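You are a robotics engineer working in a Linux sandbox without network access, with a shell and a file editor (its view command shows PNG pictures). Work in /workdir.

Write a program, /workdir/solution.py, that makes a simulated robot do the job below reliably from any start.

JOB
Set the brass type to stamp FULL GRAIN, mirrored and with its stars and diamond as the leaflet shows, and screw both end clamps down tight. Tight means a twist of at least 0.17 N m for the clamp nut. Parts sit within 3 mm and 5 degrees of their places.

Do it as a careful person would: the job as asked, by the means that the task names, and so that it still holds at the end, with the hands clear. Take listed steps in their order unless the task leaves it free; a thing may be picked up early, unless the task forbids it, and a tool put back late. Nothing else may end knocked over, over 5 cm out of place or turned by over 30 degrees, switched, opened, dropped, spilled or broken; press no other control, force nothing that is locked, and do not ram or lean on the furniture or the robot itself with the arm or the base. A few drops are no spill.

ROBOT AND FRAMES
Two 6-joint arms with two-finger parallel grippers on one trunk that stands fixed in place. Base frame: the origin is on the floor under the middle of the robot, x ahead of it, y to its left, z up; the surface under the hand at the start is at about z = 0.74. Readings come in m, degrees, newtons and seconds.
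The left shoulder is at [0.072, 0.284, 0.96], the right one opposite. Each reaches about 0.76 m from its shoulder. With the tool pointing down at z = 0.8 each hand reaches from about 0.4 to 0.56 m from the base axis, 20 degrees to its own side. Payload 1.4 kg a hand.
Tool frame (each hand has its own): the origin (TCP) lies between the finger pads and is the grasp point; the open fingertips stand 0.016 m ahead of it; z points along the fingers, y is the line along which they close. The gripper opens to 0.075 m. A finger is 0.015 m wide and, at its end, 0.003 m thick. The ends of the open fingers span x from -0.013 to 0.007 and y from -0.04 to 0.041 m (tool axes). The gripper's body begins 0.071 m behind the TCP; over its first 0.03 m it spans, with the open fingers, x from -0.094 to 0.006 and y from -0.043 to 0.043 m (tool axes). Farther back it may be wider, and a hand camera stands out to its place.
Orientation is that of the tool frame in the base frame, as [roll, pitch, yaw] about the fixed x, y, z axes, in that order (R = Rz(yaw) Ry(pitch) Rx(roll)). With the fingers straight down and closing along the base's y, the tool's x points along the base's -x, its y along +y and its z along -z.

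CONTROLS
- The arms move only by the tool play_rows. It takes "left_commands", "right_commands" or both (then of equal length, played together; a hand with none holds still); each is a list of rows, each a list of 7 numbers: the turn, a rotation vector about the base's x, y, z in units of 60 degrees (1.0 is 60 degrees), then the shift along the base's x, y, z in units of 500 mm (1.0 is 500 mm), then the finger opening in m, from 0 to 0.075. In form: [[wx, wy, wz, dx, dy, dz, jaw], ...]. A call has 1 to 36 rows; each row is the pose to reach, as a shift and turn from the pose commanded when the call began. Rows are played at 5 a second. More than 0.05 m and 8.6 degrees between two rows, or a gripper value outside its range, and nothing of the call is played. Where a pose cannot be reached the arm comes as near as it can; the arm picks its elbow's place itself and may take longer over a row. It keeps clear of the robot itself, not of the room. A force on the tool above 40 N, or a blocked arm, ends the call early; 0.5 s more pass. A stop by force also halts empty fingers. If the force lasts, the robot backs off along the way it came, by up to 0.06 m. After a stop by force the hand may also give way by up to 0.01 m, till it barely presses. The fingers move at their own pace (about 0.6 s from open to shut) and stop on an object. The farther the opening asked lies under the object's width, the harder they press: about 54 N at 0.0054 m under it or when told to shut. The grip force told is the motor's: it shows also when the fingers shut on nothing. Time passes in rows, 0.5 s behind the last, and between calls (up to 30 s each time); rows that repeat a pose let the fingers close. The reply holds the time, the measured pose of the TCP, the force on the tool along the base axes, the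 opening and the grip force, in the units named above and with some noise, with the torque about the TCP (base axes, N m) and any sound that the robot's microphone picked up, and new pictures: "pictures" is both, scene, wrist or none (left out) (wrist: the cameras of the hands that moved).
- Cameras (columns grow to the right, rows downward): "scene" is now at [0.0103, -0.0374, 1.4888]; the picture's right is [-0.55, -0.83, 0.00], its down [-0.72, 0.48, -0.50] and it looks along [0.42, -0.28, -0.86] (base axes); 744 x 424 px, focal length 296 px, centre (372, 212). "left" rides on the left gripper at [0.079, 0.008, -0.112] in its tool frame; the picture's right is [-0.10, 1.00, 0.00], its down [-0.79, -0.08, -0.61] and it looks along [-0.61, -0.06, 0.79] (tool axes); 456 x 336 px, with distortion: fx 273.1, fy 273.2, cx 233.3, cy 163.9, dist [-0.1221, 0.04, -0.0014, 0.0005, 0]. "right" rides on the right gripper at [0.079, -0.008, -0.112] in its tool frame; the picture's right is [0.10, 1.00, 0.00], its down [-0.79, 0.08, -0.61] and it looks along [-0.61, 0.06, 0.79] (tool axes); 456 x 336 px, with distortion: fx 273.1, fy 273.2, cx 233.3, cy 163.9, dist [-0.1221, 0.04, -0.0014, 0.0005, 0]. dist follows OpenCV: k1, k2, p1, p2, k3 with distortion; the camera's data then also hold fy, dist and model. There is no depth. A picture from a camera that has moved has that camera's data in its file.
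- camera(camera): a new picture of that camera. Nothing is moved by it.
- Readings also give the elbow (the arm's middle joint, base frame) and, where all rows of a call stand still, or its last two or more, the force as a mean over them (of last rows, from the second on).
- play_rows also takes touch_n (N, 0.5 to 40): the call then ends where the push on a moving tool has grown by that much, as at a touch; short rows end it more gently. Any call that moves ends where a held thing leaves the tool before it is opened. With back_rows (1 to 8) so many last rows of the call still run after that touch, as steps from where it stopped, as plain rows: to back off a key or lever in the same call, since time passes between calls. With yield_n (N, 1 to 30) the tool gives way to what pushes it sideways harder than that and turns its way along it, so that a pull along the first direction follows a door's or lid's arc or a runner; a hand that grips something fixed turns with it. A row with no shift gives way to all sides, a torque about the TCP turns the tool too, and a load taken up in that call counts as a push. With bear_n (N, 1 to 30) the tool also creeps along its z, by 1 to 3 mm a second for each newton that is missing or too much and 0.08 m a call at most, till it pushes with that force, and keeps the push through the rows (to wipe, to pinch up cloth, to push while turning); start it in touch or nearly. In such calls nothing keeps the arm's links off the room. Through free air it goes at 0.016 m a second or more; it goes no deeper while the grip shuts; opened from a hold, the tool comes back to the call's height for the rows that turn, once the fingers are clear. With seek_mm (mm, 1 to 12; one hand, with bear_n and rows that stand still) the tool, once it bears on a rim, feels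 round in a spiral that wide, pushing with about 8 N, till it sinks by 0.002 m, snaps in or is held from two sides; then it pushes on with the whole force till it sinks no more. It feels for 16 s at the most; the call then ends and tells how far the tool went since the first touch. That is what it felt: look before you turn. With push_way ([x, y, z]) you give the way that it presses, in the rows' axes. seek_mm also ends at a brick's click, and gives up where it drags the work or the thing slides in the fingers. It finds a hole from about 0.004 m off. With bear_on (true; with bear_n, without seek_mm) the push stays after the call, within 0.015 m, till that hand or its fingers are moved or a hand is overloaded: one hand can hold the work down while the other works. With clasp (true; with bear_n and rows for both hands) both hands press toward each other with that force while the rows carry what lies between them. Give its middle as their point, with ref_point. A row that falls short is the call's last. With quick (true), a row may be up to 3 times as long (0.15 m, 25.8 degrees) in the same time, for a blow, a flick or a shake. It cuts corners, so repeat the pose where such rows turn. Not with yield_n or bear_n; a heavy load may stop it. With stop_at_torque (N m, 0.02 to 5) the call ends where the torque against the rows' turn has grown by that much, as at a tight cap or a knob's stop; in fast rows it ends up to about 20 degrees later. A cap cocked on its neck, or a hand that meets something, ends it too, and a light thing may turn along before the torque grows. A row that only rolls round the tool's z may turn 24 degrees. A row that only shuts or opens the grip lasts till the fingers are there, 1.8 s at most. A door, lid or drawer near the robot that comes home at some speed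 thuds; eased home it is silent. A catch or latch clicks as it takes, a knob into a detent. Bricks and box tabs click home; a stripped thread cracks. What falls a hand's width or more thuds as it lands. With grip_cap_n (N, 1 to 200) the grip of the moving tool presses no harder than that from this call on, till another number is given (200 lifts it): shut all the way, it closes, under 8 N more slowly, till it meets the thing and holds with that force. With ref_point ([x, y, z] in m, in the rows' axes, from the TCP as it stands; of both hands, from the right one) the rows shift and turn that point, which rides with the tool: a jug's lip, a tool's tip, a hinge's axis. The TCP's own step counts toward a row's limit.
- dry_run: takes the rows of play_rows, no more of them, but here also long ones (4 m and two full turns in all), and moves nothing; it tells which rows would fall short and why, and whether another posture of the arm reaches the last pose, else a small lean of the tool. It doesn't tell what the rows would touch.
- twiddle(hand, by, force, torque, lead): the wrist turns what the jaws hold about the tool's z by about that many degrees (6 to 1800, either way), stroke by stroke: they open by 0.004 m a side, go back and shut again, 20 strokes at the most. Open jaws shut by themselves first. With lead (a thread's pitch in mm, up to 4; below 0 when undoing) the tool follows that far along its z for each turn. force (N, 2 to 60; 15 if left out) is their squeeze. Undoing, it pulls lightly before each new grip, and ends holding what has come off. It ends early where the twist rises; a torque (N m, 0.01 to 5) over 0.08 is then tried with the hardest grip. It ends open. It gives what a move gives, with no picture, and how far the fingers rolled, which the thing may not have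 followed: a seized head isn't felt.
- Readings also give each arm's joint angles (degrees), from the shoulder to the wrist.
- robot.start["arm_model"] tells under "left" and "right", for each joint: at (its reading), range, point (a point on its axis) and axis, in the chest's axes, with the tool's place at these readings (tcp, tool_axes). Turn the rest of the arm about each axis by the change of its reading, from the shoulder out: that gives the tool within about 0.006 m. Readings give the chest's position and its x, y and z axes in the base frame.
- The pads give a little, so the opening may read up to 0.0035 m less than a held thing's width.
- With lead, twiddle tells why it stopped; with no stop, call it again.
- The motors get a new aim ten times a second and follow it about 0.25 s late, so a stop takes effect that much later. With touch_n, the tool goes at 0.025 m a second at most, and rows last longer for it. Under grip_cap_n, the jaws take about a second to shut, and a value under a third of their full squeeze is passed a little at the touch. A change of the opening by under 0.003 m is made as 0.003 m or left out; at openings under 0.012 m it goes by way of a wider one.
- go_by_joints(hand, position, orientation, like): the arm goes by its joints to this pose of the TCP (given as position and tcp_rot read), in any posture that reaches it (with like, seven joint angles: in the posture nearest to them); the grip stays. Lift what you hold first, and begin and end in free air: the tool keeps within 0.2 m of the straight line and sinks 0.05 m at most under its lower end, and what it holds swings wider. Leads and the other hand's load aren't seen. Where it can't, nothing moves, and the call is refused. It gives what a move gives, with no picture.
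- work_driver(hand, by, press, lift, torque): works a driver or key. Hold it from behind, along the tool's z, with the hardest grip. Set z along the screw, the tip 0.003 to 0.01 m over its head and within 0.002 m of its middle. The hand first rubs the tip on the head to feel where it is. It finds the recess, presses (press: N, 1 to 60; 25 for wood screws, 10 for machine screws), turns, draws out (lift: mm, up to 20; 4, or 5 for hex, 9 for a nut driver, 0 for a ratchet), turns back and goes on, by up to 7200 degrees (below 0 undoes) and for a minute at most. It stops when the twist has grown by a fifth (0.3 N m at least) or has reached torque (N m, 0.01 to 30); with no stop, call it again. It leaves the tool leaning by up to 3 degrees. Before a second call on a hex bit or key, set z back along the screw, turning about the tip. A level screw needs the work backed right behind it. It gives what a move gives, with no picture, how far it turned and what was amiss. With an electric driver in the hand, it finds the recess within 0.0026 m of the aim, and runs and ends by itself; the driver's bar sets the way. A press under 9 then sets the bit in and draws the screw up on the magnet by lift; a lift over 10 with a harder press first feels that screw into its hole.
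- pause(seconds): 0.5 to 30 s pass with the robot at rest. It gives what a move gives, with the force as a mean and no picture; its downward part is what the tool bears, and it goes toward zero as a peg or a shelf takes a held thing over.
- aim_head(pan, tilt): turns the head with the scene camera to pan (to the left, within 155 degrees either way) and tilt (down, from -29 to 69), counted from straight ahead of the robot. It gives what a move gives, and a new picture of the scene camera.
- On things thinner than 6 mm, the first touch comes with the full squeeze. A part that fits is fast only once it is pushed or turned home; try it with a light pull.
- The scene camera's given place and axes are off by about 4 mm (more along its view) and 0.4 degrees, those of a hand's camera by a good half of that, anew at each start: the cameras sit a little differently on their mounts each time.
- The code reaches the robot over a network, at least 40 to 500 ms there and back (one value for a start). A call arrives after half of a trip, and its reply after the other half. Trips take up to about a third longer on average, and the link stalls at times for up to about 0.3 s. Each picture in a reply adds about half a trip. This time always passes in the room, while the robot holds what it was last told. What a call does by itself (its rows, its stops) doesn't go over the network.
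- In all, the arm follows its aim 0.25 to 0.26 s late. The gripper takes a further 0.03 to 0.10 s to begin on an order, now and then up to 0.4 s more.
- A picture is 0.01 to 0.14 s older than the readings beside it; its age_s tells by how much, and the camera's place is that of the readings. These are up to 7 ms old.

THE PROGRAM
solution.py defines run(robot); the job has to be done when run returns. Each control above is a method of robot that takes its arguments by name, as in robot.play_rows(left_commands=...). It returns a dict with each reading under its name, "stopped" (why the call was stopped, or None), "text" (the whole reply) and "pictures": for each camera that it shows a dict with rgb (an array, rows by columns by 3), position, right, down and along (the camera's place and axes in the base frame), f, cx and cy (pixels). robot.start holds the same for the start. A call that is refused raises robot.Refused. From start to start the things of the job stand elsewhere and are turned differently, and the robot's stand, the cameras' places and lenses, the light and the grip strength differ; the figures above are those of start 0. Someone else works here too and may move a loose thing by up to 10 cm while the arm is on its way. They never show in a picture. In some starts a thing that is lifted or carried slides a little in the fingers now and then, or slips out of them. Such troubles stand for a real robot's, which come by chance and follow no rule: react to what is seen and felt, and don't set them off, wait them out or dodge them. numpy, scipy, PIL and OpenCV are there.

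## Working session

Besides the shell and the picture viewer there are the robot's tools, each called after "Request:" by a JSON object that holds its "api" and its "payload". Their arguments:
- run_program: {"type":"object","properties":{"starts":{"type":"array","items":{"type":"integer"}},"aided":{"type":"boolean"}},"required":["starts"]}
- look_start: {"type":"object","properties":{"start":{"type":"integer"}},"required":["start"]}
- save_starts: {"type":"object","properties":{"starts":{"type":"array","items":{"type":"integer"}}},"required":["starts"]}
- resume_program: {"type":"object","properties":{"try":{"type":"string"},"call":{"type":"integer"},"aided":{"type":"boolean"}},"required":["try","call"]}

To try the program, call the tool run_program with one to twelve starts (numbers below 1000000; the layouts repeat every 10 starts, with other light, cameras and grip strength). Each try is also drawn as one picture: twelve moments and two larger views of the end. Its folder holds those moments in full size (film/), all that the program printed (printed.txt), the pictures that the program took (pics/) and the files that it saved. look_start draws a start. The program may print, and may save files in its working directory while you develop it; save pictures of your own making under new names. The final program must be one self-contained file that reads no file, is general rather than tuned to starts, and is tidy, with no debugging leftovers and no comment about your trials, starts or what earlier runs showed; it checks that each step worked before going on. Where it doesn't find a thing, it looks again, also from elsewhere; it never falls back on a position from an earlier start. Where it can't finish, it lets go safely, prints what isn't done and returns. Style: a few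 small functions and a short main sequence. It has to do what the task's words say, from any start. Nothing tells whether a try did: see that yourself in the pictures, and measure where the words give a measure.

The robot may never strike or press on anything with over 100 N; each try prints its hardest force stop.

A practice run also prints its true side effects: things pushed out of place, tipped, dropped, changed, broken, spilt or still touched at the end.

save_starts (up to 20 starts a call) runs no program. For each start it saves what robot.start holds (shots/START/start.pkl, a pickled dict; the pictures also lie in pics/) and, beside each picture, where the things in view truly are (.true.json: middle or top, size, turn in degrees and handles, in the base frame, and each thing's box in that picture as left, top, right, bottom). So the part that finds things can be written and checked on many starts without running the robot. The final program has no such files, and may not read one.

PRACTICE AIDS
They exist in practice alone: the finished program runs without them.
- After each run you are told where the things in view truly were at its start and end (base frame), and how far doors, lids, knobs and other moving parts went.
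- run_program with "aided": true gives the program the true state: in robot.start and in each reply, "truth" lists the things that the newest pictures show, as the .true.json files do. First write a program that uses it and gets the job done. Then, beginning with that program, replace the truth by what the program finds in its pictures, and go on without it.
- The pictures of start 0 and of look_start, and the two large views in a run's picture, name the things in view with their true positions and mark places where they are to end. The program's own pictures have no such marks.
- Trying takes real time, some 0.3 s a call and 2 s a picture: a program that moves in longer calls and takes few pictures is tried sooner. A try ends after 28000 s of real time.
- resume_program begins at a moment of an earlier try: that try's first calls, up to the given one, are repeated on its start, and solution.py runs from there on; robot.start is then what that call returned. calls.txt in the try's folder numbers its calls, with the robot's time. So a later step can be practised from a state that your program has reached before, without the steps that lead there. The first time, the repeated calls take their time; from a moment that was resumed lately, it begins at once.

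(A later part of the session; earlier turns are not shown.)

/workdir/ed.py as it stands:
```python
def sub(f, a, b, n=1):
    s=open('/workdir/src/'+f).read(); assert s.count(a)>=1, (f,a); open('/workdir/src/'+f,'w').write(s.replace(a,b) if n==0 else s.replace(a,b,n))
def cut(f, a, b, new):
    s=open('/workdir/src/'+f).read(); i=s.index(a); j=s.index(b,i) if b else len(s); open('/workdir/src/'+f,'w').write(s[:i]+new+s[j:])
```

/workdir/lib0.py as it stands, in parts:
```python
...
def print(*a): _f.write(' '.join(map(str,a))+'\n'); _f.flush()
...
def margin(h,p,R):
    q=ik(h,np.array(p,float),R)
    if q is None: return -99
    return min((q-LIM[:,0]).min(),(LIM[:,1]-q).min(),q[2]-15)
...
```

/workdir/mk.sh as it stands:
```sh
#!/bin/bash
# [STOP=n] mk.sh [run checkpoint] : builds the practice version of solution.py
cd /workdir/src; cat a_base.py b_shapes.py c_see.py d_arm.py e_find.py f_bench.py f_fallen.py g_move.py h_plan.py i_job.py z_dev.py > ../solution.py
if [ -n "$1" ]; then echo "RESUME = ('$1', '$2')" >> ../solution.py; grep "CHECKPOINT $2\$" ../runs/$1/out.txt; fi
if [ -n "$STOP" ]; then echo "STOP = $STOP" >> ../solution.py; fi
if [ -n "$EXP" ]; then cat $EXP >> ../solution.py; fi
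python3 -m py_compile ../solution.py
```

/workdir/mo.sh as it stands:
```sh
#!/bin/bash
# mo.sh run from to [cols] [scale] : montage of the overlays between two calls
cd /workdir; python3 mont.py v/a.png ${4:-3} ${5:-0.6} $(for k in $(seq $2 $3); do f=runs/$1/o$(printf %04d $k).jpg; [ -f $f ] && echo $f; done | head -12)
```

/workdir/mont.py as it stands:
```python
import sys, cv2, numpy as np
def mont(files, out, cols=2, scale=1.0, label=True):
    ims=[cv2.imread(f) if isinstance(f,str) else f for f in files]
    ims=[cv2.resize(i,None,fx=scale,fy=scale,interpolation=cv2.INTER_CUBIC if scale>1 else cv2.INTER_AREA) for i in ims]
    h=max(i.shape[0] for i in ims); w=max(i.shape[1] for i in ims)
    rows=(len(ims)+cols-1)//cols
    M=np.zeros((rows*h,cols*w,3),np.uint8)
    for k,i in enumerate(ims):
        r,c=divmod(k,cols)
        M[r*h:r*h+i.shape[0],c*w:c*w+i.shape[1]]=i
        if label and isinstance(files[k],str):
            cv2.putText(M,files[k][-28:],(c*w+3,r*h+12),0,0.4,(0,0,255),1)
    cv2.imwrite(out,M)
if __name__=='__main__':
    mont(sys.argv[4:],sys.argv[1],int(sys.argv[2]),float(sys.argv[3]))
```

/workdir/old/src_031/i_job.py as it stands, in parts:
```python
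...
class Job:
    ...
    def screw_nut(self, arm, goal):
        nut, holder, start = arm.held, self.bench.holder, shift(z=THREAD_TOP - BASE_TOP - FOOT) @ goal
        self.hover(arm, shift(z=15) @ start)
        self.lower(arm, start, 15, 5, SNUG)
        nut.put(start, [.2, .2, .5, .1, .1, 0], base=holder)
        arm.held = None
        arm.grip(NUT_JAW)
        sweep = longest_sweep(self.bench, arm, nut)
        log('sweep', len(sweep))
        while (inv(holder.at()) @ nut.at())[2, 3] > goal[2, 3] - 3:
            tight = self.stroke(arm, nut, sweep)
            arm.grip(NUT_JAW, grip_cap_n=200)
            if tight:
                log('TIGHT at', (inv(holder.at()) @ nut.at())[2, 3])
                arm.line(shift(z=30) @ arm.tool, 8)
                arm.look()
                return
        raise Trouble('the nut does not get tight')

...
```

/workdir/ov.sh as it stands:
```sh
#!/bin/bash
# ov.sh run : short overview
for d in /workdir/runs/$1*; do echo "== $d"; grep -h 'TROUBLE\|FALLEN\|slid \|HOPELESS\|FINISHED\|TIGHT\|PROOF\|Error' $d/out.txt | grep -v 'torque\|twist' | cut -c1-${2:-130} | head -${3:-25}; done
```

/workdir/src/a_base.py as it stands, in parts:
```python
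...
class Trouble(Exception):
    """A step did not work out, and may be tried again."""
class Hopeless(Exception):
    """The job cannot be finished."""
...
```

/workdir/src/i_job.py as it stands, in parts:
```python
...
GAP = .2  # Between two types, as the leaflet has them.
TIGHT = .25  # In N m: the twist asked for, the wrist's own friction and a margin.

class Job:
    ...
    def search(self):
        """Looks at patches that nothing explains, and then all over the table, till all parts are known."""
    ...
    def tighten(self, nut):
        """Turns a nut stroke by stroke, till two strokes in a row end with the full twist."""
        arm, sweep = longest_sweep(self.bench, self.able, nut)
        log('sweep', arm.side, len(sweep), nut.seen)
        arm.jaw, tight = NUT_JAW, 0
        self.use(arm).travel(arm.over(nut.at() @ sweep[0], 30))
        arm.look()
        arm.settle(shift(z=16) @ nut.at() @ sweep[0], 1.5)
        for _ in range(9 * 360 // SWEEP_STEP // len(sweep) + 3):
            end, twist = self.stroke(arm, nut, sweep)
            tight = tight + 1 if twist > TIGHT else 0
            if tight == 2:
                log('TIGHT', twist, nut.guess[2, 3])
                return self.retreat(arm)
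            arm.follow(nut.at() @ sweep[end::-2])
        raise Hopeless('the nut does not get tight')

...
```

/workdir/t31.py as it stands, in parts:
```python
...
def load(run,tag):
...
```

```bash
cd /workdir; python3 - <<'P'
import re,glob,numpy as np
rows=[]
for f in sorted(glob.glob('runs/06[2489]_start*/out.txt')+glob.glob('runs/05[379]_start*/out.txt')):
    cur=[]
    for l in open(f):
        m=re.search(r'\] stroke \[(.*)\] z ([\d.]+) ([-\d.]+) ?(\w*) ?([\d.]*)',l)
        if ' sweep ' in l: sw=l.split()[2:4]; first=l.split()[0]
        if m: cur.append((float(m.group(3)),np.array(m.group(1).split(),float),m.group(5),l.split()[0]))
        elif 'TIGHT' in l and cur:
            rows.append((max(c[0] for c in cur),f[5:18],sw,[c[0] for c in cur[8:]],cur[-1][1].round(1).tolist(),cur[-1][2],cur[-1][3])); cur=[]
rows.sort(key=lambda r:r[0])
for r in rows[:16]+rows[38:44]+rows[-8:]: print(*r)
P
```

```text
0.27 059_start3167 ['right', '30'] [0.0, 0.24, 0.27, 0.27] [0.8, 0.2, 1.0, 0.2, 0.2, 2.6] 52.9 [674]
0.27 062_start4565 ['left', '30'] [0.0, 0.24, 0.22, 0.27, 0.27] [1.4, 0.3, -0.1, 0.4, 0.1, 2.0] 54.9 [957]
0.27 064_start5232 ['right', '30'] [0.07, 0.22, 0.27, 0.26] [0.2, 0.9, 0.1, 0.2, -0.0, 1.9] 50.9 [732]
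0.28 059_start3134 ['right', '31'] [0.15, 0.28, 0.27] [0.9, 0.3, 0.5, 0.3, -0.0, 2.2] 53.6 [669]
0.29 064_start5787 ['right', '30'] [0.05, 0.25, 0.29, 0.26] [0.9, 0.6, 0.9, 0.2, -0.1, 2.0] 53.1 [809]
0.29 069_start7676 ['right', '30'] [0.05, 0.29, 0.29] [0.2, 0.8, 0.1, 0.1, 0.0, 2.5] 54.9 [735]
0.3 059_start3112 ['right', '30'] [-0.03, 0.28, 0.3] [0.7, -0.3, 0.7, 0.0, 0.2, 2.5] 51.5 [667]
0.3 064_start5454 ['right', '31'] [0.08, 0.3, 0.29] [1.2, 0.5, -0.0, 0.2, 0.0, 2.2] 53.4 [752]
0.3 069_start7343 ['left', '28'] [0.04, 0.13, 0.29, 0.3] [-0.8, -1.5, -0.3, -0.0, -0.3, 0.4] 54.1 [835]
0.32 057_start2077 ['right', '30'] [0.05, 0.26, 0.32] [0.8, 2.2, 0.8, 0.3, 0.0, 3.0] 53.0 [666]
0.32 059_start3101 ['right', '30'] [0.01, 0.32, 0.28] [0.5, 1.5, -0.1, 0.2, 0.0, 2.0] 51.7 [1003]
0.32 062_start4787 ['right', '30'] [0.01, 0.22, 0.31, 0.32] [1.0, 1.2, 0.6, 0.3, 0.0, 2.5] 52.6 [769]
0.32 064_start5565 ['left', '30'] [0.06, 0.26, 0.32] [0.5, 0.0, 0.4, 0.1, 0.2, 2.2] 54.9 [902]
0.33 059_start3145 ['right', '29'] [0.03, 0.33, 0.26] [7.1, 3.0, 0.8, 0.7, -1.6, 0.6] 55.0 [687]
0.33 062_start4343 ['left', '28'] [0.02, 0.12, 0.33, 0.28] [0.7, 0.2, -1.4, -0.1, -0.4, 2.2] 54.2 [858]
0.33 069_start7898 ['right', '29'] [0.0, 0.28, 0.33] [0.3, -0.6, 0.3, -0.1, -0.0, 0.7] 57.2 [797]
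0.42 059_start3156 ['right', '30'] [0.03, 0.34, 0.42] [0.6, 0.9, 0.4, 0.0, 0.6, 2.7] 54.1 [1252]
0.42 062_start4232 ['right', '29'] [0.0, 0.06, 0.42, 0.27] [-0.1, -0.4, 0.2, 0.2, 0.3, 0.5] 50.6 [705]
0.42 069_start7787 ['right', '30'] [0.06, 0.31, 0.42] [0.8, 1.1, 0.1, 0.2, 0.4, 3.0] 53.2 [741]
0.43 059_start3145 ['left', '30'] [0.03, 0.27, 0.43] [0.4, -0.2, -0.2, 0.1, 0.2, 3.1] 55.5 [833]
0.43 062_start4909 ['left', '29'] [0.05, 0.4, 0.43] [2.3, 0.7, -0.2, 0.1, -0.0, 3.0] 56.8 [806]
0.43 064_start5232 ['left', '30'] [0.0, 0.43, 0.36] [1.2, 0.3, 1.0, -0.1, -0.3, 2.6] 50.4 [868]
0.54 069_start7010 ['right', '29'] [0.05, 0.45, 0.54] [2.7, 2.2, 0.3, 0.6, 0.0, 3.0] 53.8 [1012]
0.57 064_start5121 ['right', '30'] [0.08, 0.57, 0.38] [0.6, 2.1, -0.0, 0.3, 0.4, 2.4] 52.0 [805]
0.58 059_start3112 ['left', '30'] [0.01, 0.58, 0.46] [0.2, -1.3, 0.7, 0.1, 0.1, 2.6] 50.9 [803]
0.58 062_start4232 ['left', '30'] [0.0, 0.58, 0.27] [0.6, -0.6, 0.7, -0.0, 0.4, 2.6] 50.5 [847]
0.59 059_start3156 ['left', '29'] [0.06, 0.56, 0.59] [2.4, 0.9, 0.6, 0.6, -0.1, 3.4] 54.4 [1387]
0.6 059_start3179 ['left', '29'] [0.06, 0.6, 0.35] [0.2, -1.3, 0.3, -0.0, -0.0, 2.8] 56.8 [831]
0.64 069_start7565 ['left', '30'] [0.03, 0.46, 0.64] [0.9, 0.1, 0.6, 0.3, 0.3, 3.8] 54.8 [893]
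0.65 069_start7565 ['right', '29'] [-0.02, 0.41, 0.65] [0.7, 1.2, 0.4, 0.2, 0.2, 4.2] 54.5 [755]
```

```bash
cd /workdir; python3 - <<'P'
import re,glob,numpy as np
free=[]
for f in sorted(glob.glob('runs/06[2489]_start*/out.txt')+glob.glob('runs/05[379]_start*/out.txt')):
    for l in open(f):
        m=re.search(r'\] stroke \[.*\] z ([\d.]+) ([-\d.]+)',l)
        if m and float(m.group(1))>19.3: free.append((float(m.group(2)),f[5:18],l.split()[0]))
free.sort(); print(len(free),free[-6:],np.percentile([f[0] for f in free],[1,25,50,75,99]))
P
python3 - <<'P'
import sys; sys.path.insert(0,'/workdir')
from ed import *
sub('i_job.py',"TIGHT = .25  # In N m: the twist asked for, the wrist's own friction and a margin.","TIGHT = .17 + .07  # In N m: the twist asked for, and the wrist's own friction.")
sub('i_job.py',"raise Hopeless('the nut does not get tight')","raise Trouble('the nut does not get tight')")
P
./mk.sh; grep -h "has slid\|left the tool\|missed the nut" runs/06[249]*/out.txt | grep TROUBLE | cut -c1-120 | sed -E 's/^\[[0-9]+\] //' | sort | uniq -c | sort -rn | head
```

```text
651 [(0.09, '068_start5676', '[783]'), (0.09, '069_start7343', '[636]'), (0.1, '064_start5121', '[905]'), (0.1, '064_start5565', '[845]'), (0.1, '069_start7565', '[808]'), (0.1, '069_start7565', '[868]')] [-0.02  0.02  0.04  0.05  0.09]
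      2 TROUBLE the clamp has slid in the fingers
      2 TROUBLE stopped in row 9 (right hand): the held thing left the tool; the commanded pose is now the measured one
      1 TROUBLE Trouble('the star has slid in the fingers')
      1 TROUBLE Trouble('the nut has slid in the fingers')
      1 TROUBLE Trouble('the clamp has slid in the fingers')
      1 TROUBLE Trouble('the I has slid in the fingers')
      1 TROUBLE Trouble('the F has slid in the fingers')
      1 TROUBLE Trouble('stopped in row 8 (right hand): the held thing left the tool; the commanded pose is now the measur
      1 TROUBLE Trouble('stopped in row 6 (right hand): the held thing left the tool; the commanded pose is now the measur
      1 TROUBLE Trouble('stopped in row 5 (left hand): the held thing left the tool; the commanded pose is now the measure
```

Request:
{"api": "run_program", "payload": {"starts": [8010,8121,8232,8343,8454,8565,8676,8787,8898,8909]}}

```text
start 8010: the program ran to its end; ended at 1938 s after 847 calls; force stops 0; side effects: none; picture: runs/072_start8010/film.png
truly, at the start (base frame, m): star type middle [0.466, -0.489, 0.752], turned 50.0 degrees; letter f type middle [0.455, -0.358, 0.752], turned -21.0 degrees; letter u type middle [0.447, -0.411, 0.752], turned 26.0 degrees; letter l type middle [0.528, -0.453, 0.752], turned 178.0 degrees; diamond type middle [0.567, -0.426, 0.752], turned 19.0 degrees; letter g type middle [0.512, -0.384, 0.752], turned 122.0 degrees; letter r type middle [0.284, -0.656, 0.752], turned 58.0 degrees; letter a type middle [0.45, -0.192, 0.752], turned -11.0 degrees; letter i type middle [0.541, -0.32, 0.752], turned 4.0 degrees; letter n type middle [0.305, -0.292, 0.752], turned 91.0 degrees; star type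 middle [0.391, -0.585, 0.752], turned 142.0 degrees; end clamp middle [0.519, -0.038, 0.757], turned 89.0 degrees; end clamp middle [0.606, -0.112, 0.757], turned 107.0 degrees; clamp nut middle [0.602, -0.238, 0.751], turned 23.0 degrees; clamp nut middle [0.563, -0.283, 0.751], turned 113.0 degrees; letter e type middle [0.338, -0.528, 0.761], turned -135.0 degrees
truly, at the end (base frame, m): star type middle [0.476, -0.259, 0.786], turned 45.0 degrees; letter f type middle [0.382, -0.354, 0.786], turned -135.0 degrees; letter u type middle [0.392, -0.344, 0.786], turned -135.0 degrees; letter l type middle [0.401, -0.334, 0.786], turned -135.0 degrees; letter l type middle [0.411, -0.325, 0.786], turned -135.0 degrees; diamond type middle [0.419, -0.317, 0.786], turned 45.0 degrees; letter g type middle [0.427, -0.309, 0.786], turned -135.0 degrees; letter r type middle [0.438, -0.297, 0.786], turned -135.0 degrees; letter a type middle [0.449, -0.286, 0.786], turned -135.0 degrees; letter i type middle [0.458, -0.277, 0.786], turned 45.0 degrees; letter n type middle [0.466, -0.269, 0.786], turned -135.0 degrees; star type middle [0.373, -0.363, 0.786], turned -135.0 degrees; end clamp middle [0.498, -0.236, 0.769], turned 44.0 degrees; end clamp middle [0.349, -0.385, 0.769], turned -135.0 degrees; clamp nut middle [0.507, -0.228, 0.769], turned 55.0 degrees; clamp nut middle [0.341, -0.394, 0.769], turned -35.0 degrees

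start 8121: the program ran to its end; ended at 2237 s after 971 calls; force stops 0; side effects: none; picture: runs/072_start8121/film.png
truly, at the start (base frame, m): star type middle [0.559, 0.121, 0.752], turned 118.0 degrees; letter f type middle [0.428, -0.053, 0.752], turned 165.0 degrees; letter u type middle [0.369, -0.027, 0.752], turned -67.0 degrees; letter l type middle [0.479, -0.405, 0.752], turned 83.0 degrees; letter l type middle [0.624, -0.21, 0.752], turned 116.0 degrees; diamond type middle [0.603, -0.175, 0.752], turned 95.0 degrees; letter g type middle [0.409, -0.403, 0.752], turned -113.0 degrees; letter r type middle [0.388, 0.117, 0.752], turned 91.0 degrees; letter a type middle [0.37, 0.048, 0.752], turned -52.0 degrees; letter i type middle [0.281, -0.154, 0.752], turned 62.0 degrees; letter n type middle [0.571, 0.009, 0.752], turned 63.0 degrees; star type middle [0.551, -0.079, 0.752], turned 126.0 degrees; end clamp middle [0.36, 0.261, 0.757], turned -14.0 degrees; end clamp middle [0.625, -0.045, 0.757], turned -169.0 degrees; clamp nut middle [0.448, 0.222, 0.751], turned -60.0 degrees; clamp nut middle [0.626, -0.124, 0.751], turned -42.0 degrees
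truly, at the end (base frame, m): star type middle [0.47, 0.103, 0.786], turned 90.0 degrees; letter f type middle [0.47, -0.03, 0.786], turned -90.0 degrees; letter u type middle [0.47, -0.016, 0.786], turned -90.0 degrees; letter l type middle [0.47, -0.003, 0.786], turned -90.0 degrees; letter l type middle [0.47, 0.011, 0.786], turned -90.0 degrees; diamond type middle [0.47, 0.022, 0.786], turned 90.0 degrees; letter g type middle [0.47, 0.034, 0.786], turned -90.0 degrees; letter r type middle [0.47, 0.049, 0.786], turned -90.0 degrees; letter a type middle [0.47, 0.065, 0.786], turned -90.0 degrees; letter i type middle [0.47, 0.078, 0.786], turned 90.0 degrees; letter n type middle [0.47, 0.089, 0.786], turned 90.0 degrees; star type middle [0.47, -0.043, 0.786], turned 90.0 degrees; end clamp middle [0.471, -0.076, 0.769], turned -90.0 degrees; end clamp middle [0.471, 0.135, 0.769], turned 90.0 degrees; clamp nut middle [0.47, -0.088, 0.769], turned -164.0 degrees; clamp nut middle [0.47, 0.147, 0.769], turned 33.0 degrees

start 8232: the program ran to its end; ended at 1811 s after 822 calls; force stops 0; side effects: none; picture: runs/072_start8232/film.png
truly, at the start (base frame, m): star type middle [0.617, 0.07, 0.752], turned -69.0 degrees; letter f type middle [0.567, 0.049, 0.752], turned -22.0 degrees; letter u type middle [0.634, -0.067, 0.752], turned 11.0 degrees; letter l type middle [0.534, -0.048, 0.752], turned 121.0 degrees; letter l type middle [0.639, -0.223, 0.752], turned 54.0 degrees; diamond type middle [0.395, -0.156, 0.752], turned -178.0 degrees; letter g type middle [0.561, -0.107, 0.752], turned -55.0 degrees; letter r type middle [0.385, -0.069, 0.752], turned 10.0 degrees; letter a type middle [0.615, -0.304, 0.752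], turned -70.0 degrees; letter i type middle [0.366, -0.326, 0.752], turned 149.0 degrees; letter n type middle [0.253, -0.238, 0.752], turned 97.0 degrees; star type middle [0.364, -0.234, 0.752], turned -142.0 degrees; end clamp middle [0.461, 0.164, 0.757], turned -34.0 degrees; end clamp middle [0.538, 0.127, 0.757], turned -68.0 degrees; clamp nut middle [0.394, 0.274, 0.751], turned -112.0 degrees; clamp nut middle [0.33, 0.05, 0.751], turned -140.0 degrees
truly, at the end (base frame, m): star type middle [0.47, 0.052, 0.786], turned -90.0 degrees; letter f type middle [0.47, -0.08, 0.786], turned -90.0 degrees; letter u type middle [0.47, -0.066, 0.786], turned -90.0 degrees; letter l type middle [0.47, -0.052, 0.786], turned -90.0 degrees; letter l type middle [0.47, -0.039, 0.786], turned -90.0 degrees; diamond type middle [0.47, -0.028, 0.786], turned -90.0 degrees; letter g type middle [0.47, -0.016, 0.786], turned -90.0 degrees; letter r type middle [0.47, -0.001, 0.786], turned -90.0 degrees; letter a type middle [0.47, 0.015, 0.786], turned -90.0 degrees; letter i type middle [0.47, 0.027, 0.786], turned -90.0 degrees; letter n type middle [0.47, 0.038, 0.786], turned 90.0 degrees; star type middle [0.47, -0.093, 0.786], turned -90.0 degrees; end clamp middle [0.47, 0.084, 0.769], turned 90.0 degrees; end clamp middle [0.47, -0.126, 0.769], turned -90.0 degrees; clamp nut middle [0.47, 0.097, 0.769], turned -37.0 degrees; clamp nut middle [0.47, -0.138, 0.769], turned 116.0 degrees

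start 8343: the program ran to its end; ended at 1972 s after 838 calls; force stops 0; side effects: none; picture: runs/072_start8343/film.png
truly, at the start (base frame, m): star type middle [0.611, 0.108, 0.752], turned -45.0 degrees; letter f type middle [0.353, -0.251, 0.752], turned 140.0 degrees; letter u type middle [0.353, -0.18, 0.752], turned 128.0 degrees; letter l type middle [0.416, 0.015, 0.752], turned 135.0 degrees; letter l type middle [0.597, 0.033, 0.752], turned -156.0 degrees; diamond type middle [0.494, -0.338, 0.752], turned -80.0 degrees; letter g type middle [0.336, -0.067, 0.752], turned 25.0 degrees; letter r type middle [0.567, -0.033, 0.752], turned 8.0 degrees; letter a type middle [0.694, -0.235, 0.752], turned -83.0 degrees; letter i type middle [0.672, -0.297, 0.752], turned 120.0 degrees; letter n type middle [0.696, -0.073, 0.752], turned 55.0 degrees; star type middle [0.646, -0.002, 0.752], turned 96.0 degrees; end clamp middle [0.466, 0.336, 0.757], turned -126.0 degrees; end clamp middle [0.429, 0.174, 0.757], turned -151.0 degrees; clamp nut middle [0.449, 0.067, 0.751], turned -95.0 degrees; clamp nut middle [0.464, 0.253, 0.751], turned 9.0 degrees
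truly, at the end (base frame, m): star type middle [0.52, -0.043, 0.786], turned -90.0 degrees; letter f type middle [0.52, -0.03, 0.786], turned -90.0 degrees; letter u type middle [0.52, -0.017, 0.786], turned -90.0 degrees; letter l type middle [0.52, 0.01, 0.786], turned -90.0 degrees; letter l type middle [0.52, -0.003, 0.786], turned -90.0 degrees; letter g type middle [0.52, 0.034, 0.786], turned -90.0 degrees; letter r type middle [0.52, 0.05, 0.786], turned -90.0 degrees; letter a type middle [0.52, 0.066, 0.786], turned -90.0 degrees; letter i type middle [0.52, 0.078, 0.786], turned -90.0 degrees; letter n type middle [0.52, 0.09, 0.786], turned -90.0 degrees; star type middle [0.52, 0.103, 0.786], turned -90.0 degrees; end clamp middle [0.52, 0.135, 0.769], turned 91.0 degrees; end clamp middle [0.52, -0.075, 0.769], turned -91.0 degrees; clamp nut middle [0.52, -0.088, 0.769], turned -173.0 degrees; clamp nut middle [0.52, 0.148, 0.769], turned 81.0 degrees; painted tab middle [0.482, 0.438, 0.757], turned -85.0 degrees

start 8454: the program ran to its end; ended at 1787 s after 780 calls; force stops 0; side effects: none; picture: runs/072_start8454/film.png
truly, at the start (base frame, m): letter u type middle [0.354, -0.408, 0.752], turned -67.0 degrees; letter l type middle [0.354, -0.194, 0.752], turned -22.0 degrees; letter l type middle [0.243, -0.213, 0.752], turned 112.0 degrees; diamond type middle [0.359, -0.516, 0.752], turned 163.0 degrees; letter g type middle [0.428, -0.475, 0.752], turned 60.0 degrees; letter r type middle [0.564, -0.356, 0.752], turned -86.0 degrees; letter a type middle [0.284, -0.299, 0.752], turned -139.0 degrees; letter i type middle [0.231, -0.33, 0.752], turned 40.0 degrees; star type middle [0.223, -0.166, 0.752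], turned 174.0 degrees; end clamp middle [0.656, -0.111, 0.757], turned 43.0 degrees; end clamp middle [0.445, -0.354, 0.757], turned -3.0 degrees; clamp nut middle [0.5, -0.294, 0.751], turned -175.0 degrees; clamp nut middle [0.51, -0.098, 0.751], turned 47.0 degrees; letter o type middle [0.19, -0.401, 0.761], turned -133.0 degrees; letter e type middle [0.28, -0.485, 0.761], turned -133.0 degrees; type board middle [0.214, -0.466, 0.746], turned -133.0 degrees
truly, at the end (base frame, m): star type middle [0.338, -0.327, 0.786], turned -135.0 degrees; letter f type middle [0.347, -0.318, 0.786], turned -135.0 degrees; letter u type middle [0.357, -0.308, 0.786], turned -135.0 degrees; letter l type middle [0.366, -0.299, 0.786], turned -135.0 degrees; letter l type middle [0.376, -0.289, 0.786], turned -135.0 degrees; diamond type middle [0.383, -0.282, 0.786], turned -135.0 degrees; letter g type middle [0.392, -0.273, 0.786], turned -135.0 degrees; letter r type middle [0.403, -0.262, 0.786], turned -135.0 degrees; letter a type middle [0.414, -0.251, 0.786], turned -135.0 degrees; letter i type middle [0.423, -0.242, 0.786], turned 45.0 degrees; letter n type middle [0.43, -0.234, 0.786], turned 45.0 degrees; star type middle [0.441, -0.224, 0.786], turned -135.0 degrees; end clamp middle [0.463, -0.202, 0.769], turned 44.0 degrees; end clamp middle [0.314, -0.35, 0.769], turned -135.0 degrees; clamp nut middle [0.306, -0.359, 0.769], turned 39.0 degrees; clamp nut middle [0.472, -0.193, 0.769], turned 77.0 degrees

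start 8565: the program ran to its end; ended at 2833 s after 1024 calls; force stops 0; side effects: none; picture: runs/072_start8565/film.png
truly, at the start (base frame, m): star type middle [0.73, -0.314, 0.752], turned 74.0 degrees; letter f type middle [0.618, -0.285, 0.752], turned -20.0 degrees; letter u type middle [0.27, -0.109, 0.752], turned 11.0 degrees; letter l type middle [0.354, -0.109, 0.752], turned 88.0 degrees; letter l type middle [0.544, -0.336, 0.752], turned -155.0 degrees; diamond type middle [0.389, -0.007, 0.752], turned 54.0 degrees; letter g type middle [0.547, 0.012, 0.752], turned -124.0 degrees; letter r type middle [0.619, 0.003, 0.752], turned 175.0 degrees; letter a type middle [0.4, -0.073, 0.752], turned -89.0 degrees; letter i type middle [0.364, -0.229, 0.752], turned 123.0 degrees; letter n type middle [0.374, -0.281, 0.752], turned 146.0 degrees; star type middle [0.623, -0.237, 0.752], turned 78.0 degrees; end clamp middle [0.463, 0.262, 0.757], turned 162.0 degrees; end clamp middle [0.591, 0.08, 0.757], turned -66.0 degrees; clamp nut middle [0.393, 0.079, 0.751], turned -24.0 degrees; clamp nut middle [0.318, -0.032, 0.751], turned 54.0 degrees
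truly, at the end (base frame, m): star type middle [0.47, 0.102, 0.786], turned -90.0 degrees; letter f type middle [0.47, -0.03, 0.786], turned -90.0 degrees; letter u type middle [0.47, -0.016, 0.786], turned -90.0 degrees; letter l type middle [0.47, 0.01, 0.786], turned -90.0 degrees; letter l type middle [0.47, -0.003, 0.786], turned -90.0 degrees; diamond type middle [0.47, 0.022, 0.786], turned 90.0 degrees; letter g type middle [0.47, 0.034, 0.786], turned -90.0 degrees; letter r type middle [0.47, 0.05, 0.786], turned -90.0 degrees; letter a type middle [0.47, 0.066, 0.786], turned -90.0 degrees; letter i type middle [0.47, 0.078, 0.786], turned 90.0 degrees; letter n type middle [0.47, 0.089, 0.786], turned -90.0 degrees; star type middle [0.47, -0.042, 0.786], turned 90.0 degrees; end clamp middle [0.47, 0.134, 0.769], turned 91.0 degrees; end clamp middle [0.47, -0.076, 0.769], turned -91.0 degrees; clamp nut middle [0.47, 0.147, 0.769], turned 33.0 degrees; clamp nut middle [0.47, -0.088, 0.769], turned -56.0 degrees

start 8676: the program ran to its end; ended at 2684 s after 1106 calls; force stops 0; side effects: none; picture: runs/072_start8676/film.png
truly, at the start (base frame, m): star type middle [0.617, 0.022, 0.752], turned 5.0 degrees; letter f type middle [0.567, -0.01, 0.752], turned 24.0 degrees; letter u type middle [0.617, -0.244, 0.752], turned 112.0 degrees; letter l type middle [0.541, 0.094, 0.752], turned 119.0 degrees; letter l type middle [0.39, 0.083, 0.752], turned 138.0 degrees; diamond type middle [0.532, 0.18, 0.752], turned 112.0 degrees; letter g type middle [0.386, -0.068, 0.752], turned -100.0 degrees; letter r type middle [0.624, -0.142, 0.752], turned -31.0 degrees; letter a type middle [0.512, -0.093, 0.752], turned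 -153.0 degrees; letter i type middle [0.72, -0.214, 0.752], turned -80.0 degrees; letter n type middle [0.25, -0.224, 0.752], turned -4.0 degrees; star type middle [0.366, -0.349, 0.752], turned 36.0 degrees; end clamp middle [0.369, 0.193, 0.757], turned -89.0 degrees; end clamp middle [0.625, -0.044, 0.757], turned 97.0 degrees; clamp nut middle [0.379, -0.018, 0.751], turned 162.0 degrees; clamp nut middle [0.522, 0.237, 0.751], turned 141.0 degrees
truly, at the end (base frame, m): star type middle [0.47, 0.103, 0.786], turned -89.0 degrees; letter f type middle [0.47, -0.029, 0.786], turned -90.0 degrees; letter u type middle [0.47, -0.016, 0.786], turned -90.0 degrees; letter l type middle [0.47, -0.002, 0.786], turned -90.0 degrees; letter l type middle [0.47, 0.011, 0.786], turned -90.0 degrees; letter g type middle [0.47, 0.035, 0.786], turned -90.0 degrees; letter r type middle [0.47, 0.051, 0.786], turned -90.0 degrees; letter a type middle [0.47, 0.066, 0.786], turned -90.0 degrees; letter i type middle [0.47, 0.078, 0.786], turned -90.0 degrees; letter n type middle [0.47, 0.09, 0.786], turned 91.0 degrees; star type middle [0.47, -0.042, 0.786], turned 90.0 degrees; end clamp middle [0.471, -0.076, 0.769], turned -90.0 degrees; end clamp middle [0.47, 0.135, 0.769], turned 90.0 degrees; clamp nut middle [0.47, -0.088, 0.769], turned 58.0 degrees; clamp nut middle [0.47, 0.147, 0.769], turned -143.0 degrees; painted tab middle [0.432, 0.438, 0.757], turned -85.0 degrees

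start 8787: the program ran to its end; ended at 1966 s after 820 calls; force stops 0; side effects: none; picture: runs/072_start8787/film.png
truly, at the start (base frame, m): star type middle [0.594, -0.141, 0.752], turned -39.0 degrees; letter f type middle [0.64, -0.09, 0.752], turned 145.0 degrees; letter u type middle [0.345, -0.205, 0.752], turned 112.0 degrees; letter l type middle [0.612, 0.055, 0.752], turned 159.0 degrees; letter l type middle [0.382, 0.011, 0.752], turned 171.0 degrees; diamond type middle [0.532, -0.013, 0.752], turned -3.0 degrees; letter g type middle [0.531, -0.163, 0.752], turned -172.0 degrees; letter r type middle [0.331, -0.087, 0.752], turned -87.0 degrees; letter a type middle [0.482, -0.142, 0.752], turned 73.0 degrees; letter i type middle [0.33, -0.167, 0.752], turned -115.0 degrees; letter n type middle [0.31, 0.011, 0.752], turned 154.0 degrees; star type middle [0.409, -0.104, 0.752], turned -111.0 degrees; end clamp middle [0.504, 0.288, 0.757], turned 83.0 degrees; end clamp middle [0.584, 0.118, 0.757], turned -163.0 degrees; clamp nut middle [0.275, 0.117, 0.751], turned 62.0 degrees; clamp nut middle [0.553, 0.22, 0.751], turned -44.0 degrees
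truly, at the end (base frame, m): star type middle [0.47, 0.103, 0.786], turned 90.0 degrees; letter f type middle [0.47, -0.029, 0.786], turned -90.0 degrees; letter u type middle [0.47, -0.016, 0.786], turned -90.0 degrees; letter l type middle [0.47, -0.002, 0.786], turned -90.0 degrees; letter l type middle [0.47, 0.011, 0.786], turned -90.0 degrees; diamond type middle [0.47, 0.022, 0.786], turned 90.0 degrees; letter g type middle [0.47, 0.034, 0.786], turned -90.0 degrees; letter r type middle [0.47, 0.049, 0.786], turned -90.0 degrees; letter a type middle [0.47, 0.065, 0.786], turned -90.0 degrees; letter i type middle [0.47, 0.078, 0.786], turned -90.0 degrees; letter n type middle [0.47, 0.09, 0.786], turned -90.0 degrees; star type middle [0.47, -0.042, 0.786], turned -90.0 degrees; end clamp middle [0.47, 0.135, 0.769], turned 90.0 degrees; end clamp middle [0.471, -0.075, 0.769], turned -90.0 degrees; clamp nut middle [0.47, -0.088, 0.769], turned 15.0 degrees; clamp nut middle [0.47, 0.147, 0.769], turned 30.0 degrees

start 8898: the program ran to its end; ended at 1955 s after 885 calls; force stops 0; side effects: none; picture: runs/072_start8898/film.png
truly, at the start (base frame, m): star type middle [0.644, -0.081, 0.752], turned -28.0 degrees; letter f type middle [0.389, -0.01, 0.752], turned 156.0 degrees; letter u type middle [0.534, -0.035, 0.752], turned 103.0 degrees; letter l type middle [0.566, 0.192, 0.752], turned 153.0 degrees; letter l type middle [0.73, -0.244, 0.752], turned 118.0 degrees; diamond type middle [0.374, -0.223, 0.752], turned 24.0 degrees; letter g type middle [0.565, 0.009, 0.752], turned 46.0 degrees; letter r type middle [0.512, -0.39, 0.752], turned 53.0 degrees; letter a type middle [0.67, -0.124, 0.752], turned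 -3.0 degrees; letter i type middle [0.378, -0.356, 0.752], turned -178.0 degrees; letter n type middle [0.584, -0.324, 0.752], turned -143.0 degrees; star type middle [0.339, -0.111, 0.752], turned -118.0 degrees; end clamp middle [0.365, -0.053, 0.757], turned 10.0 degrees; end clamp middle [0.57, 0.082, 0.757], turned 68.0 degrees; clamp nut middle [0.628, 0.078, 0.751], turned -68.0 degrees; clamp nut middle [0.395, 0.052, 0.751], turned -172.0 degrees
truly, at the end (base frame, m): star type middle [0.47, 0.103, 0.786], turned 90.0 degrees; letter f type middle [0.47, -0.029, 0.786], turned -89.0 degrees; letter u type middle [0.47, -0.015, 0.786], turned -90.0 degrees; letter l type middle [0.47, -0.001, 0.786], turned -90.0 degrees; letter l type middle [0.47, 0.012, 0.786], turned -90.0 degrees; diamond type middle [0.47, 0.023, 0.786], turned 90.0 degrees; letter g type middle [0.47, 0.035, 0.786], turned -90.0 degrees; letter r type middle [0.47, 0.051, 0.786], turned -90.0 degrees; letter a type middle [0.47, 0.066, 0.786], turned -90.0 degrees; letter i type middle [0.47, 0.078, 0.786], turned -90.0 degrees; letter n type middle [0.47, 0.09, 0.786], turned -90.0 degrees; star type middle [0.47, -0.041, 0.786], turned -89.0 degrees; end clamp middle [0.47, -0.075, 0.769], turned -90.0 degrees; end clamp middle [0.47, 0.135, 0.769], turned 91.0 degrees; clamp nut middle [0.47, 0.147, 0.769], turned 8.0 degrees; clamp nut middle [0.47, -0.088, 0.769], turned 84.0 degrees

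start 8909: the program ran to its end; ended at 1990 s after 906 calls; force stops 0; side effects: none; picture: runs/072_start8909/film.png
truly, at the start (base frame, m): star type middle [0.613, -0.129, 0.752], turned 134.0 degrees; letter f type middle [0.381, -0.212, 0.752], turned -94.0 degrees; letter l type middle [0.354, -0.114, 0.752], turned -10.0 degrees; letter l type middle [0.538, -0.357, 0.752], turned -114.0 degrees; diamond type middle [0.621, 0.113, 0.752], turned 149.0 degrees; letter g type middle [0.572, 0.042, 0.752], turned -166.0 degrees; letter r type middle [0.636, -0.18, 0.752], turned -79.0 degrees; letter a type middle [0.333, -0.014, 0.752], turned -124.0 degrees; letter i type middle [0.49, -0.348, 0.752], turned 121.0 degrees; letter n type middle [0.546, -0.057, 0.752], turned 66.0 degrees; star type middle [0.616, -0.318, 0.752], turned -19.0 degrees; end clamp middle [0.427, 0.336, 0.757], turned -90.0 degrees; end clamp middle [0.505, 0.272, 0.757], turned -61.0 degrees; clamp nut middle [0.596, 0.179, 0.751], turned -20.0 degrees; clamp nut middle [0.398, 0.14, 0.751], turned -130.0 degrees; letter o type middle [0.438, -0.184, 0.761], turned -90.0 degrees
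truly, at the end (base frame, m): star type middle [0.47, 0.103, 0.786], turned -89.0 degrees; letter f type middle [0.47, -0.032, 0.786], turned -90.0 degrees; letter u type middle [0.47, -0.018, 0.786], turned -90.0 degrees; letter l type middle [0.47, 0.009, 0.786], turned -90.0 degrees; letter l type middle [0.47, -0.005, 0.786], turned -90.0 degrees; letter g type middle [0.47, 0.034, 0.786], turned -90.0 degrees; letter r type middle [0.47, 0.05, 0.786], turned -91.0 degrees; letter a type middle [0.47, 0.067, 0.786], turned -90.0 degrees; letter i type middle [0.47, 0.079, 0.786], turned -90.0 degrees; letter n type middle [0.47, 0.09, 0.786], turned 90.0 degrees; star type middle [0.47, -0.044, 0.786], turned 90.0 degrees; end clamp middle [0.471, 0.135, 0.769], turned 90.0 degrees; end clamp middle [0.47, -0.075, 0.769], turned -90.0 degrees; clamp nut middle [0.47, 0.147, 0.769], turned 44.0 degrees; clamp nut middle [0.47, -0.088, 0.769], turned 120.0 degrees; painted tab middle [0.432, 0.438, 0.757], turned -85.0 degrees
```

```bash
cd /workdir; cp -r src old/src_072; ./ov.sh 072 140 16 | grep -v "FINISHED\|is not where it was" | sed -E 's/TROUBLE Trouble//; s/runs\///; s/\/workdir\///'; grep -c Error runs/072*/out.txt | grep -v ":0"
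```

```text
== 072_start8010
[662] TIGHT 0.39 18.0
[821] TIGHT 0.48 18.0
[843] PROOF [] [0.5, 0.8, 0.9, 0.4, 0.1, 0.1, 0.4, 0.7, 1.0, 1.1, -0.1, -0.8, -0.0, -0.0, 0.3, 0.0]
== 072_start8121
[301] ('the part slipped out of the fingers')
[315] FALLEN G 0.9423561 [382.06  14.06 747.5 ] [-1.  0.  0.] 146.43606451479005
[350] FALLEN G 0.97221893 [375.77 -24.25 747.5 ] [-1.  0.  0.] -161.02475898066564
[569] ('the clamp has slid in the fingers')
[647] ('the nut has slid in the fingers')
[648] ('the part slipped out of the fingers')
[818] TIGHT 0.44 18.0
[943] TIGHT 0.41 18.0
[967] PROOF [] [0.6, -0.1, 0.1, 0.1, 0.2, 0.5, 0.3, 0.5, 0.9, 0.1, -0.3, 0.1, 0.0, 0.0, 0.2, -0.2]
== 072_start8232
[660] TIGHT 0.25 18.0
[798] TIGHT 0.37 18.0
[818] PROOF [] [0.6, 0.7, 0.1, -0.0, -0.2, 0.1, 0.0, 0.3, 0.7, 1.3, 0.7, 0.3, 0.0, 0.0, 0.3, -0.4]
== 072_start8343
[57] FALLEN N 0.950003 [700.25 -74.71 740.  ] [0. 0. 1.] -125.92043093717572
[671] TIGHT 0.25 18.0
[815] TIGHT 0.32 18.0
[834] PROOF [] [1.1, 0.9, 1.2, 0.9, 1.1, 1.3, 0.8, 0.2, 0.2, -0.8, -0.4, -0.6, 0.0, -0.0, 0.0, -0.2]
== 072_start8454
[633] TIGHT 0.35 18.0
[758] TIGHT 0.3 18.0
[776] PROOF [] [0.1, -0.0, 0.2, 0.3, -0.1, 0.1, -0.3, 0.1, 0.4, 0.5, 0.2, -0.9, 0.0, 0.0, 0.3, -0.1]
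== 072_start8565
[49] ('the part slipped out of the fingers')
[411] ('the part slipped out of the fingers')
[428] FALLEN I 0.8059348 [ 392.83 -247.86  747.15] [ 0.82 -0.19 -0.55] -5.776113046741307
[460] FALLEN I 0.95426697 [379.92   4.1  744.  ] [-1.  0.  0.] -115.92861541650906
[495] FALLEN I 0.9575597 [375.28  -7.93 744.  ] [-1.  0.  0.] -177.6214922577189
[853] TIGHT 0.34 18.0
[996] TIGHT 0.42 18.0
[1020] PROOF [] [0.1, 0.0, 0.3, 0.4, 0.2, 0.5, -0.4, -0.3, 0.1, 0.2, -0.1, 0.1, 0.0, 0.0, 0.4, 0.0]
== 072_start8676
[89] ('the part slipped out of the fingers')
[104] FALLEN F 0.9708756 [562.71  -4.48 746.5 ] [-1.  0.  0.] 71.81896968431472
[137] FALLEN F 0.9607916 [347.35  21.12 746.5 ] [-1.  0.  0.] -175.89641711151663
[385] ('the part slipped out of the fingers')
[402] FALLEN R 0.9526331 [566.21 -24.26 748.  ] [1. 0. 0.] 152.04698358645942
[438] FALLEN R 0.9592664 [348.39  36.34 748.  ] [-1.  0.  0.] -72.6437782502926
[678] ('the part slipped out of the fingers')
[931] ('stopped in row 8 (right hand): the held thing left the tool; the commanded pose is now the measured one')
[952] TIGHT 0.41 18.0
[1079] TIGHT 0.31 18.0
[1102] PROOF [] [-0.0, -0.4, -0.1, -0.2, -0.3, -0.1, -0.4, -0.7, -0.3, -0.3, -0.6, -0.0, -0.0, 0.0, 0.3, -0.2]
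== 072_start8787
[665] TIGHT 0.54 18.0
[795] TIGHT 0.37 18.0
[816] PROOF [] [-0.0, -0.4, -0.1, 0.0, -0.0, 0.4, 0.3, 0.5, 0.8, -0.7, -0.5, 0.3, 0.0, -0.0, 0.4, -0.1]
== 072_start8898
[51] FALLEN L 0.94901294 [ 735.26 -236.34  740.  ] [0. 0. 1.] 121.36197721846202
[705] TIGHT 0.45 18.0
[856] TIGHT 0.41 18.0
[881] PROOF [] [-0.5, -0.4, -0.9, -0.9, -0.8, -1.0, -0.8, -0.9, -0.4, -0.3, -0.7, -0.2, 0.0, 0.0, 0.4, -0.1]
== 072_start8909
[692] TIGHT 0.53 18.0
[840] ('stopped in row 9 (left hand): the held thing left the tool; the commanded pose is now the measured one')
[861] ('stopped in row 9 (left hand): the held thing left the tool; the commanded pose is now the measured one')
[884] TIGHT 0.3 18.0
[902] PROOF [] [2.3, 2.5, 2.5, 2.4, 2.2, 0.9, 0.4, -0.8, -0.6, -0.0, -1.0, -0.4, -0.0, -0.0, 0.4, -0.4]
```

```bash
cd /workdir; python3 - <<'P'
import pickle,numpy as np
np.set_printoptions(precision=1,suppress=True,linewidth=150)
for r in '069_start7909','072_start8909':
    for k in range(4,16):
        x,cov,h,things,*_,n=pickle.load(open(f'runs/{r}/ck{k}.pkl','rb'))
        T=sorted([t for t in things if t['base'] and t['name'] not in('clamp','nut')],key=lambda t:-t['guess'][0,3])
        print(r[-4:],k,n,np.array([x[t['own'][0]] for t in T]))
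P
grep -h "PLAN diamond\|PLAN G" runs/072*/out.txt | grep final | cut -c1-100 | awk '$3=="diamond"'; sed -n '/PLAN diamond/,/PLAN G/p' runs/072_start8909/out.txt | cut -c1-120 | tail -16
```

```text
7909 4 146 [ 2.2 -0.  -0.4 -0.5]
7909 5 171 [ 0.6  0.5  0.4  0.4 -0.9]
7909 6 198 [ 0.9  0.5  0.7  0.6  0.  -1.7]
7909 7 249 [ 2.6  2.   2.   2.   1.6  0.1 -0.6]
7909 8 299 [ 2.5  1.7  1.7  1.7  1.2 -0.3 -0.8 -0.6]
7909 9 321 [ 2.3  1.5  1.4  1.3  1.  -0.5 -1.1 -0.9 -1.2]
7909 10 344 [ 2.4  1.6  1.5  1.5  1.2  0.4  0.2 -0.2 -0.4 -1. ]
7909 11 370 [ 3.3  2.5  2.4  2.3  1.9  0.3  0.1  0.1  0.3  0.7 -0.6]
7909 12 426 [ 2.9  1.6  1.9  1.6  1.1  0.  -0.4 -0.3  0.   0.2 -0.3 -1.1]
7909 13 480 [ 3.1  2.5  2.5  2.5  2.1  0.5  0.6  0.5  0.6  1.1 -0.   0.2]
7909 14 529 [ 2.8  2.2  2.2  2.1  1.7  0.2  0.3 -0.2  0.1  0.2 -0.3  0.2]
7909 15 688 [ 3.   2.4  2.4  2.3  1.7  0.1  0.  -0.1  0.1  0.  -0.4 -0.2]
8909 4 151 [ 1.   0.8  0.5 -0.5]
8909 5 175 [-0.4 -0.2 -0.1  0.1 -0.6]
8909 6 202 [ 0.2  0.1  0.8  0.8  0.5 -0.2]
8909 7 250 [1.9 1.4 2.3 2.3 2.3 0.7 0.2]
8909 8 295 [ 1.9  1.6  2.3  2.4  2.3  0.7  0.1 -0.7]
8909 9 318 [ 1.7  1.3  2.1  2.1  2.1  0.4 -0.2 -0.9 -1. ]
8909 10 352 [ 1.9  1.5  2.3  2.3  2.3  1.3  1.  -0.4 -0.3 -2.7]
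8909 11 385 [ 3.5  4.1  3.5  3.3  3.2  1.3  0.9 -0.4 -0.2 -0.6 -1.9]
8909 12 441 [ 2.3  2.5  2.7  3.2  2.6  0.9  0.2 -0.8 -0.7 -0.6 -1.4 -1.2]
8909 13 495 [ 2.8  3.4  3.2  3.1  2.8  1.5  1.2 -0.2 -0.1 -0.  -0.9  0. ]
8909 14 526 [ 2.7  3.2  3.   2.8  2.5  1.3  1.  -1.  -0.6 -0.2 -1.   0.1]
8909 15 695 [ 2.4  2.6  2.4  2.3  2.1  0.7  0.4 -0.9 -0.7 -0.4 -1.  -0.3]
[230] PLAN diamond right merit 0.64 width 20 tilt 0 0 [ 5.    0.   28.15] final
[239] PLAN diamond right merit 0.34 width 20 tilt 16 16 [ 2.87  0.   29.68] final
[234] PLAN diamond right merit 0.52 width 20 tilt 8 8 [ 2.72  0.   27.19] final
[202] PLAN diamond right merit -0.06 width 20 tilt 32 32 [-0.8   0.   28.25] final
[221] PLAN diamond right merit 0.64 width 20 tilt 0 0 [-5.    0.   28.15] final
[266] PLAN diamond right merit 0.29 width 20 tilt 16 16 [ 2.32  0.   27.96] final
[316] PLAN diamond left merit 0.07 width 20 tilt 12 12 [ 7.86 -0.   28.4 ] final
[211] PLAN diamond right merit 0.06 width 20 tilt 28 28 [ 0.27 -0.   30.33] final
[239] PLAN diamond right merit 0.11 width 20 tilt 16 16 [ 2.32  0.   27.96] final
[175] PLAN diamond left merit 0.06 width 20 tilt 40 40 [ 9.91 -0.   27.13] final
[187] in hand True [  10.77    0.11   26.84 -169.     -0.09   61.81]
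[190] look left 0.5s holder diamond*
[192] look left 0.5s holder diamond*
[192] align [ 0.39 -0.78  6.5   0.19 -0.18 -0.54]
[194] look left 0.8s holder diamond*
[194] align [ 0.43  0.4   2.28  0.11 -0.2  -0.17]
[195] down [ 0.79 -0.46 -1.32 -0.1  -0.41 -0.26] [0.0, 1.7, 4.4]
[195] slide [-4.71 -0.46 -1.32 -0.1  -0.41 -0.26] [0.0, 1.7, 4.4]
[196] slide [-1.65 -0.23 -0.99  0.05 -0.4  -0.33] [-1.2, 2.1, 3.8]
[197] slide [-1.32 -0.12 -0.86 -0.2  -0.23 -0.22] [-3.9, 3.0, 3.2]
[198] slide [-0.54 -0.3  -1.26 -0.14 -0.12 -0.25] [-3.0, 2.0, 2.5]
[199] slide [ 0.3  -0.58 -0.98 -0.08  0.08 -0.28] [-3.4, 2.1, 1.7]
[202] look left 0.7s holder
[202] placed True [-0.22  0.17 -0.05 -0.18  0.06  0.2 ]
[202] CHECKPOINT 6
[202] PLAN G left merit 0.95 width 20 tilt 32 32 [ 7.74 -0.   21.14] [  -0.   -100.     -0.3     0.09    0.14  135.41]
```

```bash
cd /workdir; sed -n '/^\[202\] PLAN G/,/CHECKPOINT 7/p' runs/072_start8909/out.txt | cut -c1-120 | tail -19; ./mo.sh 072_start8909 236 256 2 0.8
```

```text
[232] grip error [-0.87 -1.21  0.44  0.35 -0.06  0.07] opening 18.9 20 0
[232] holding [   3.78    0.     30.94   -0.   -160.06   -0.  ]
[234] look left 0.6s holder F? G*
[234] in hand True [   4.17   -0.08   30.98   -0.1  -159.75   -0.29]
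[237] look left 0.5s holder G*
[239] look left 0.6s holder G*
[239] align [-1.95 -1.75  0.57 -0.56 -0.17 -0.28]
[241] look left 0.6s holder G*
[241] align [ 0.28  2.58  2.55  0.08 -0.37 -0.05]
[243] look left 0.6s holder G*
[243] align [-0.67  0.38  0.55  0.04 -0.12  0.11]
[244] down [-0.8  -0.34 -0.42  0.03  0.04  0.  ] [-1.1, 1.4, 2.1]
[244] slide [-6.3  -0.34 -0.42  0.03  0.04  0.  ] [-1.1, 1.4, 2.1]
[245] slide [-2.78 -0.2  -0.32  0.01  0.13 -0.1 ] [-3.8, 2.6, 1.8]
[246] slide [-0.34 -0.23 -0.21  0.01  0.13 -0.1 ] [-2.8, 2.4, 0.6]
[247] slide [ 0.58 -0.61  0.12  0.1   0.13 -0.16] [-2.6, 1.7, -0.9]
[250] look left 0.7s holder
[250] placed True [0.24 0.18 0.05 0.24 0.04 0.88]
[250] CHECKPOINT 7
```

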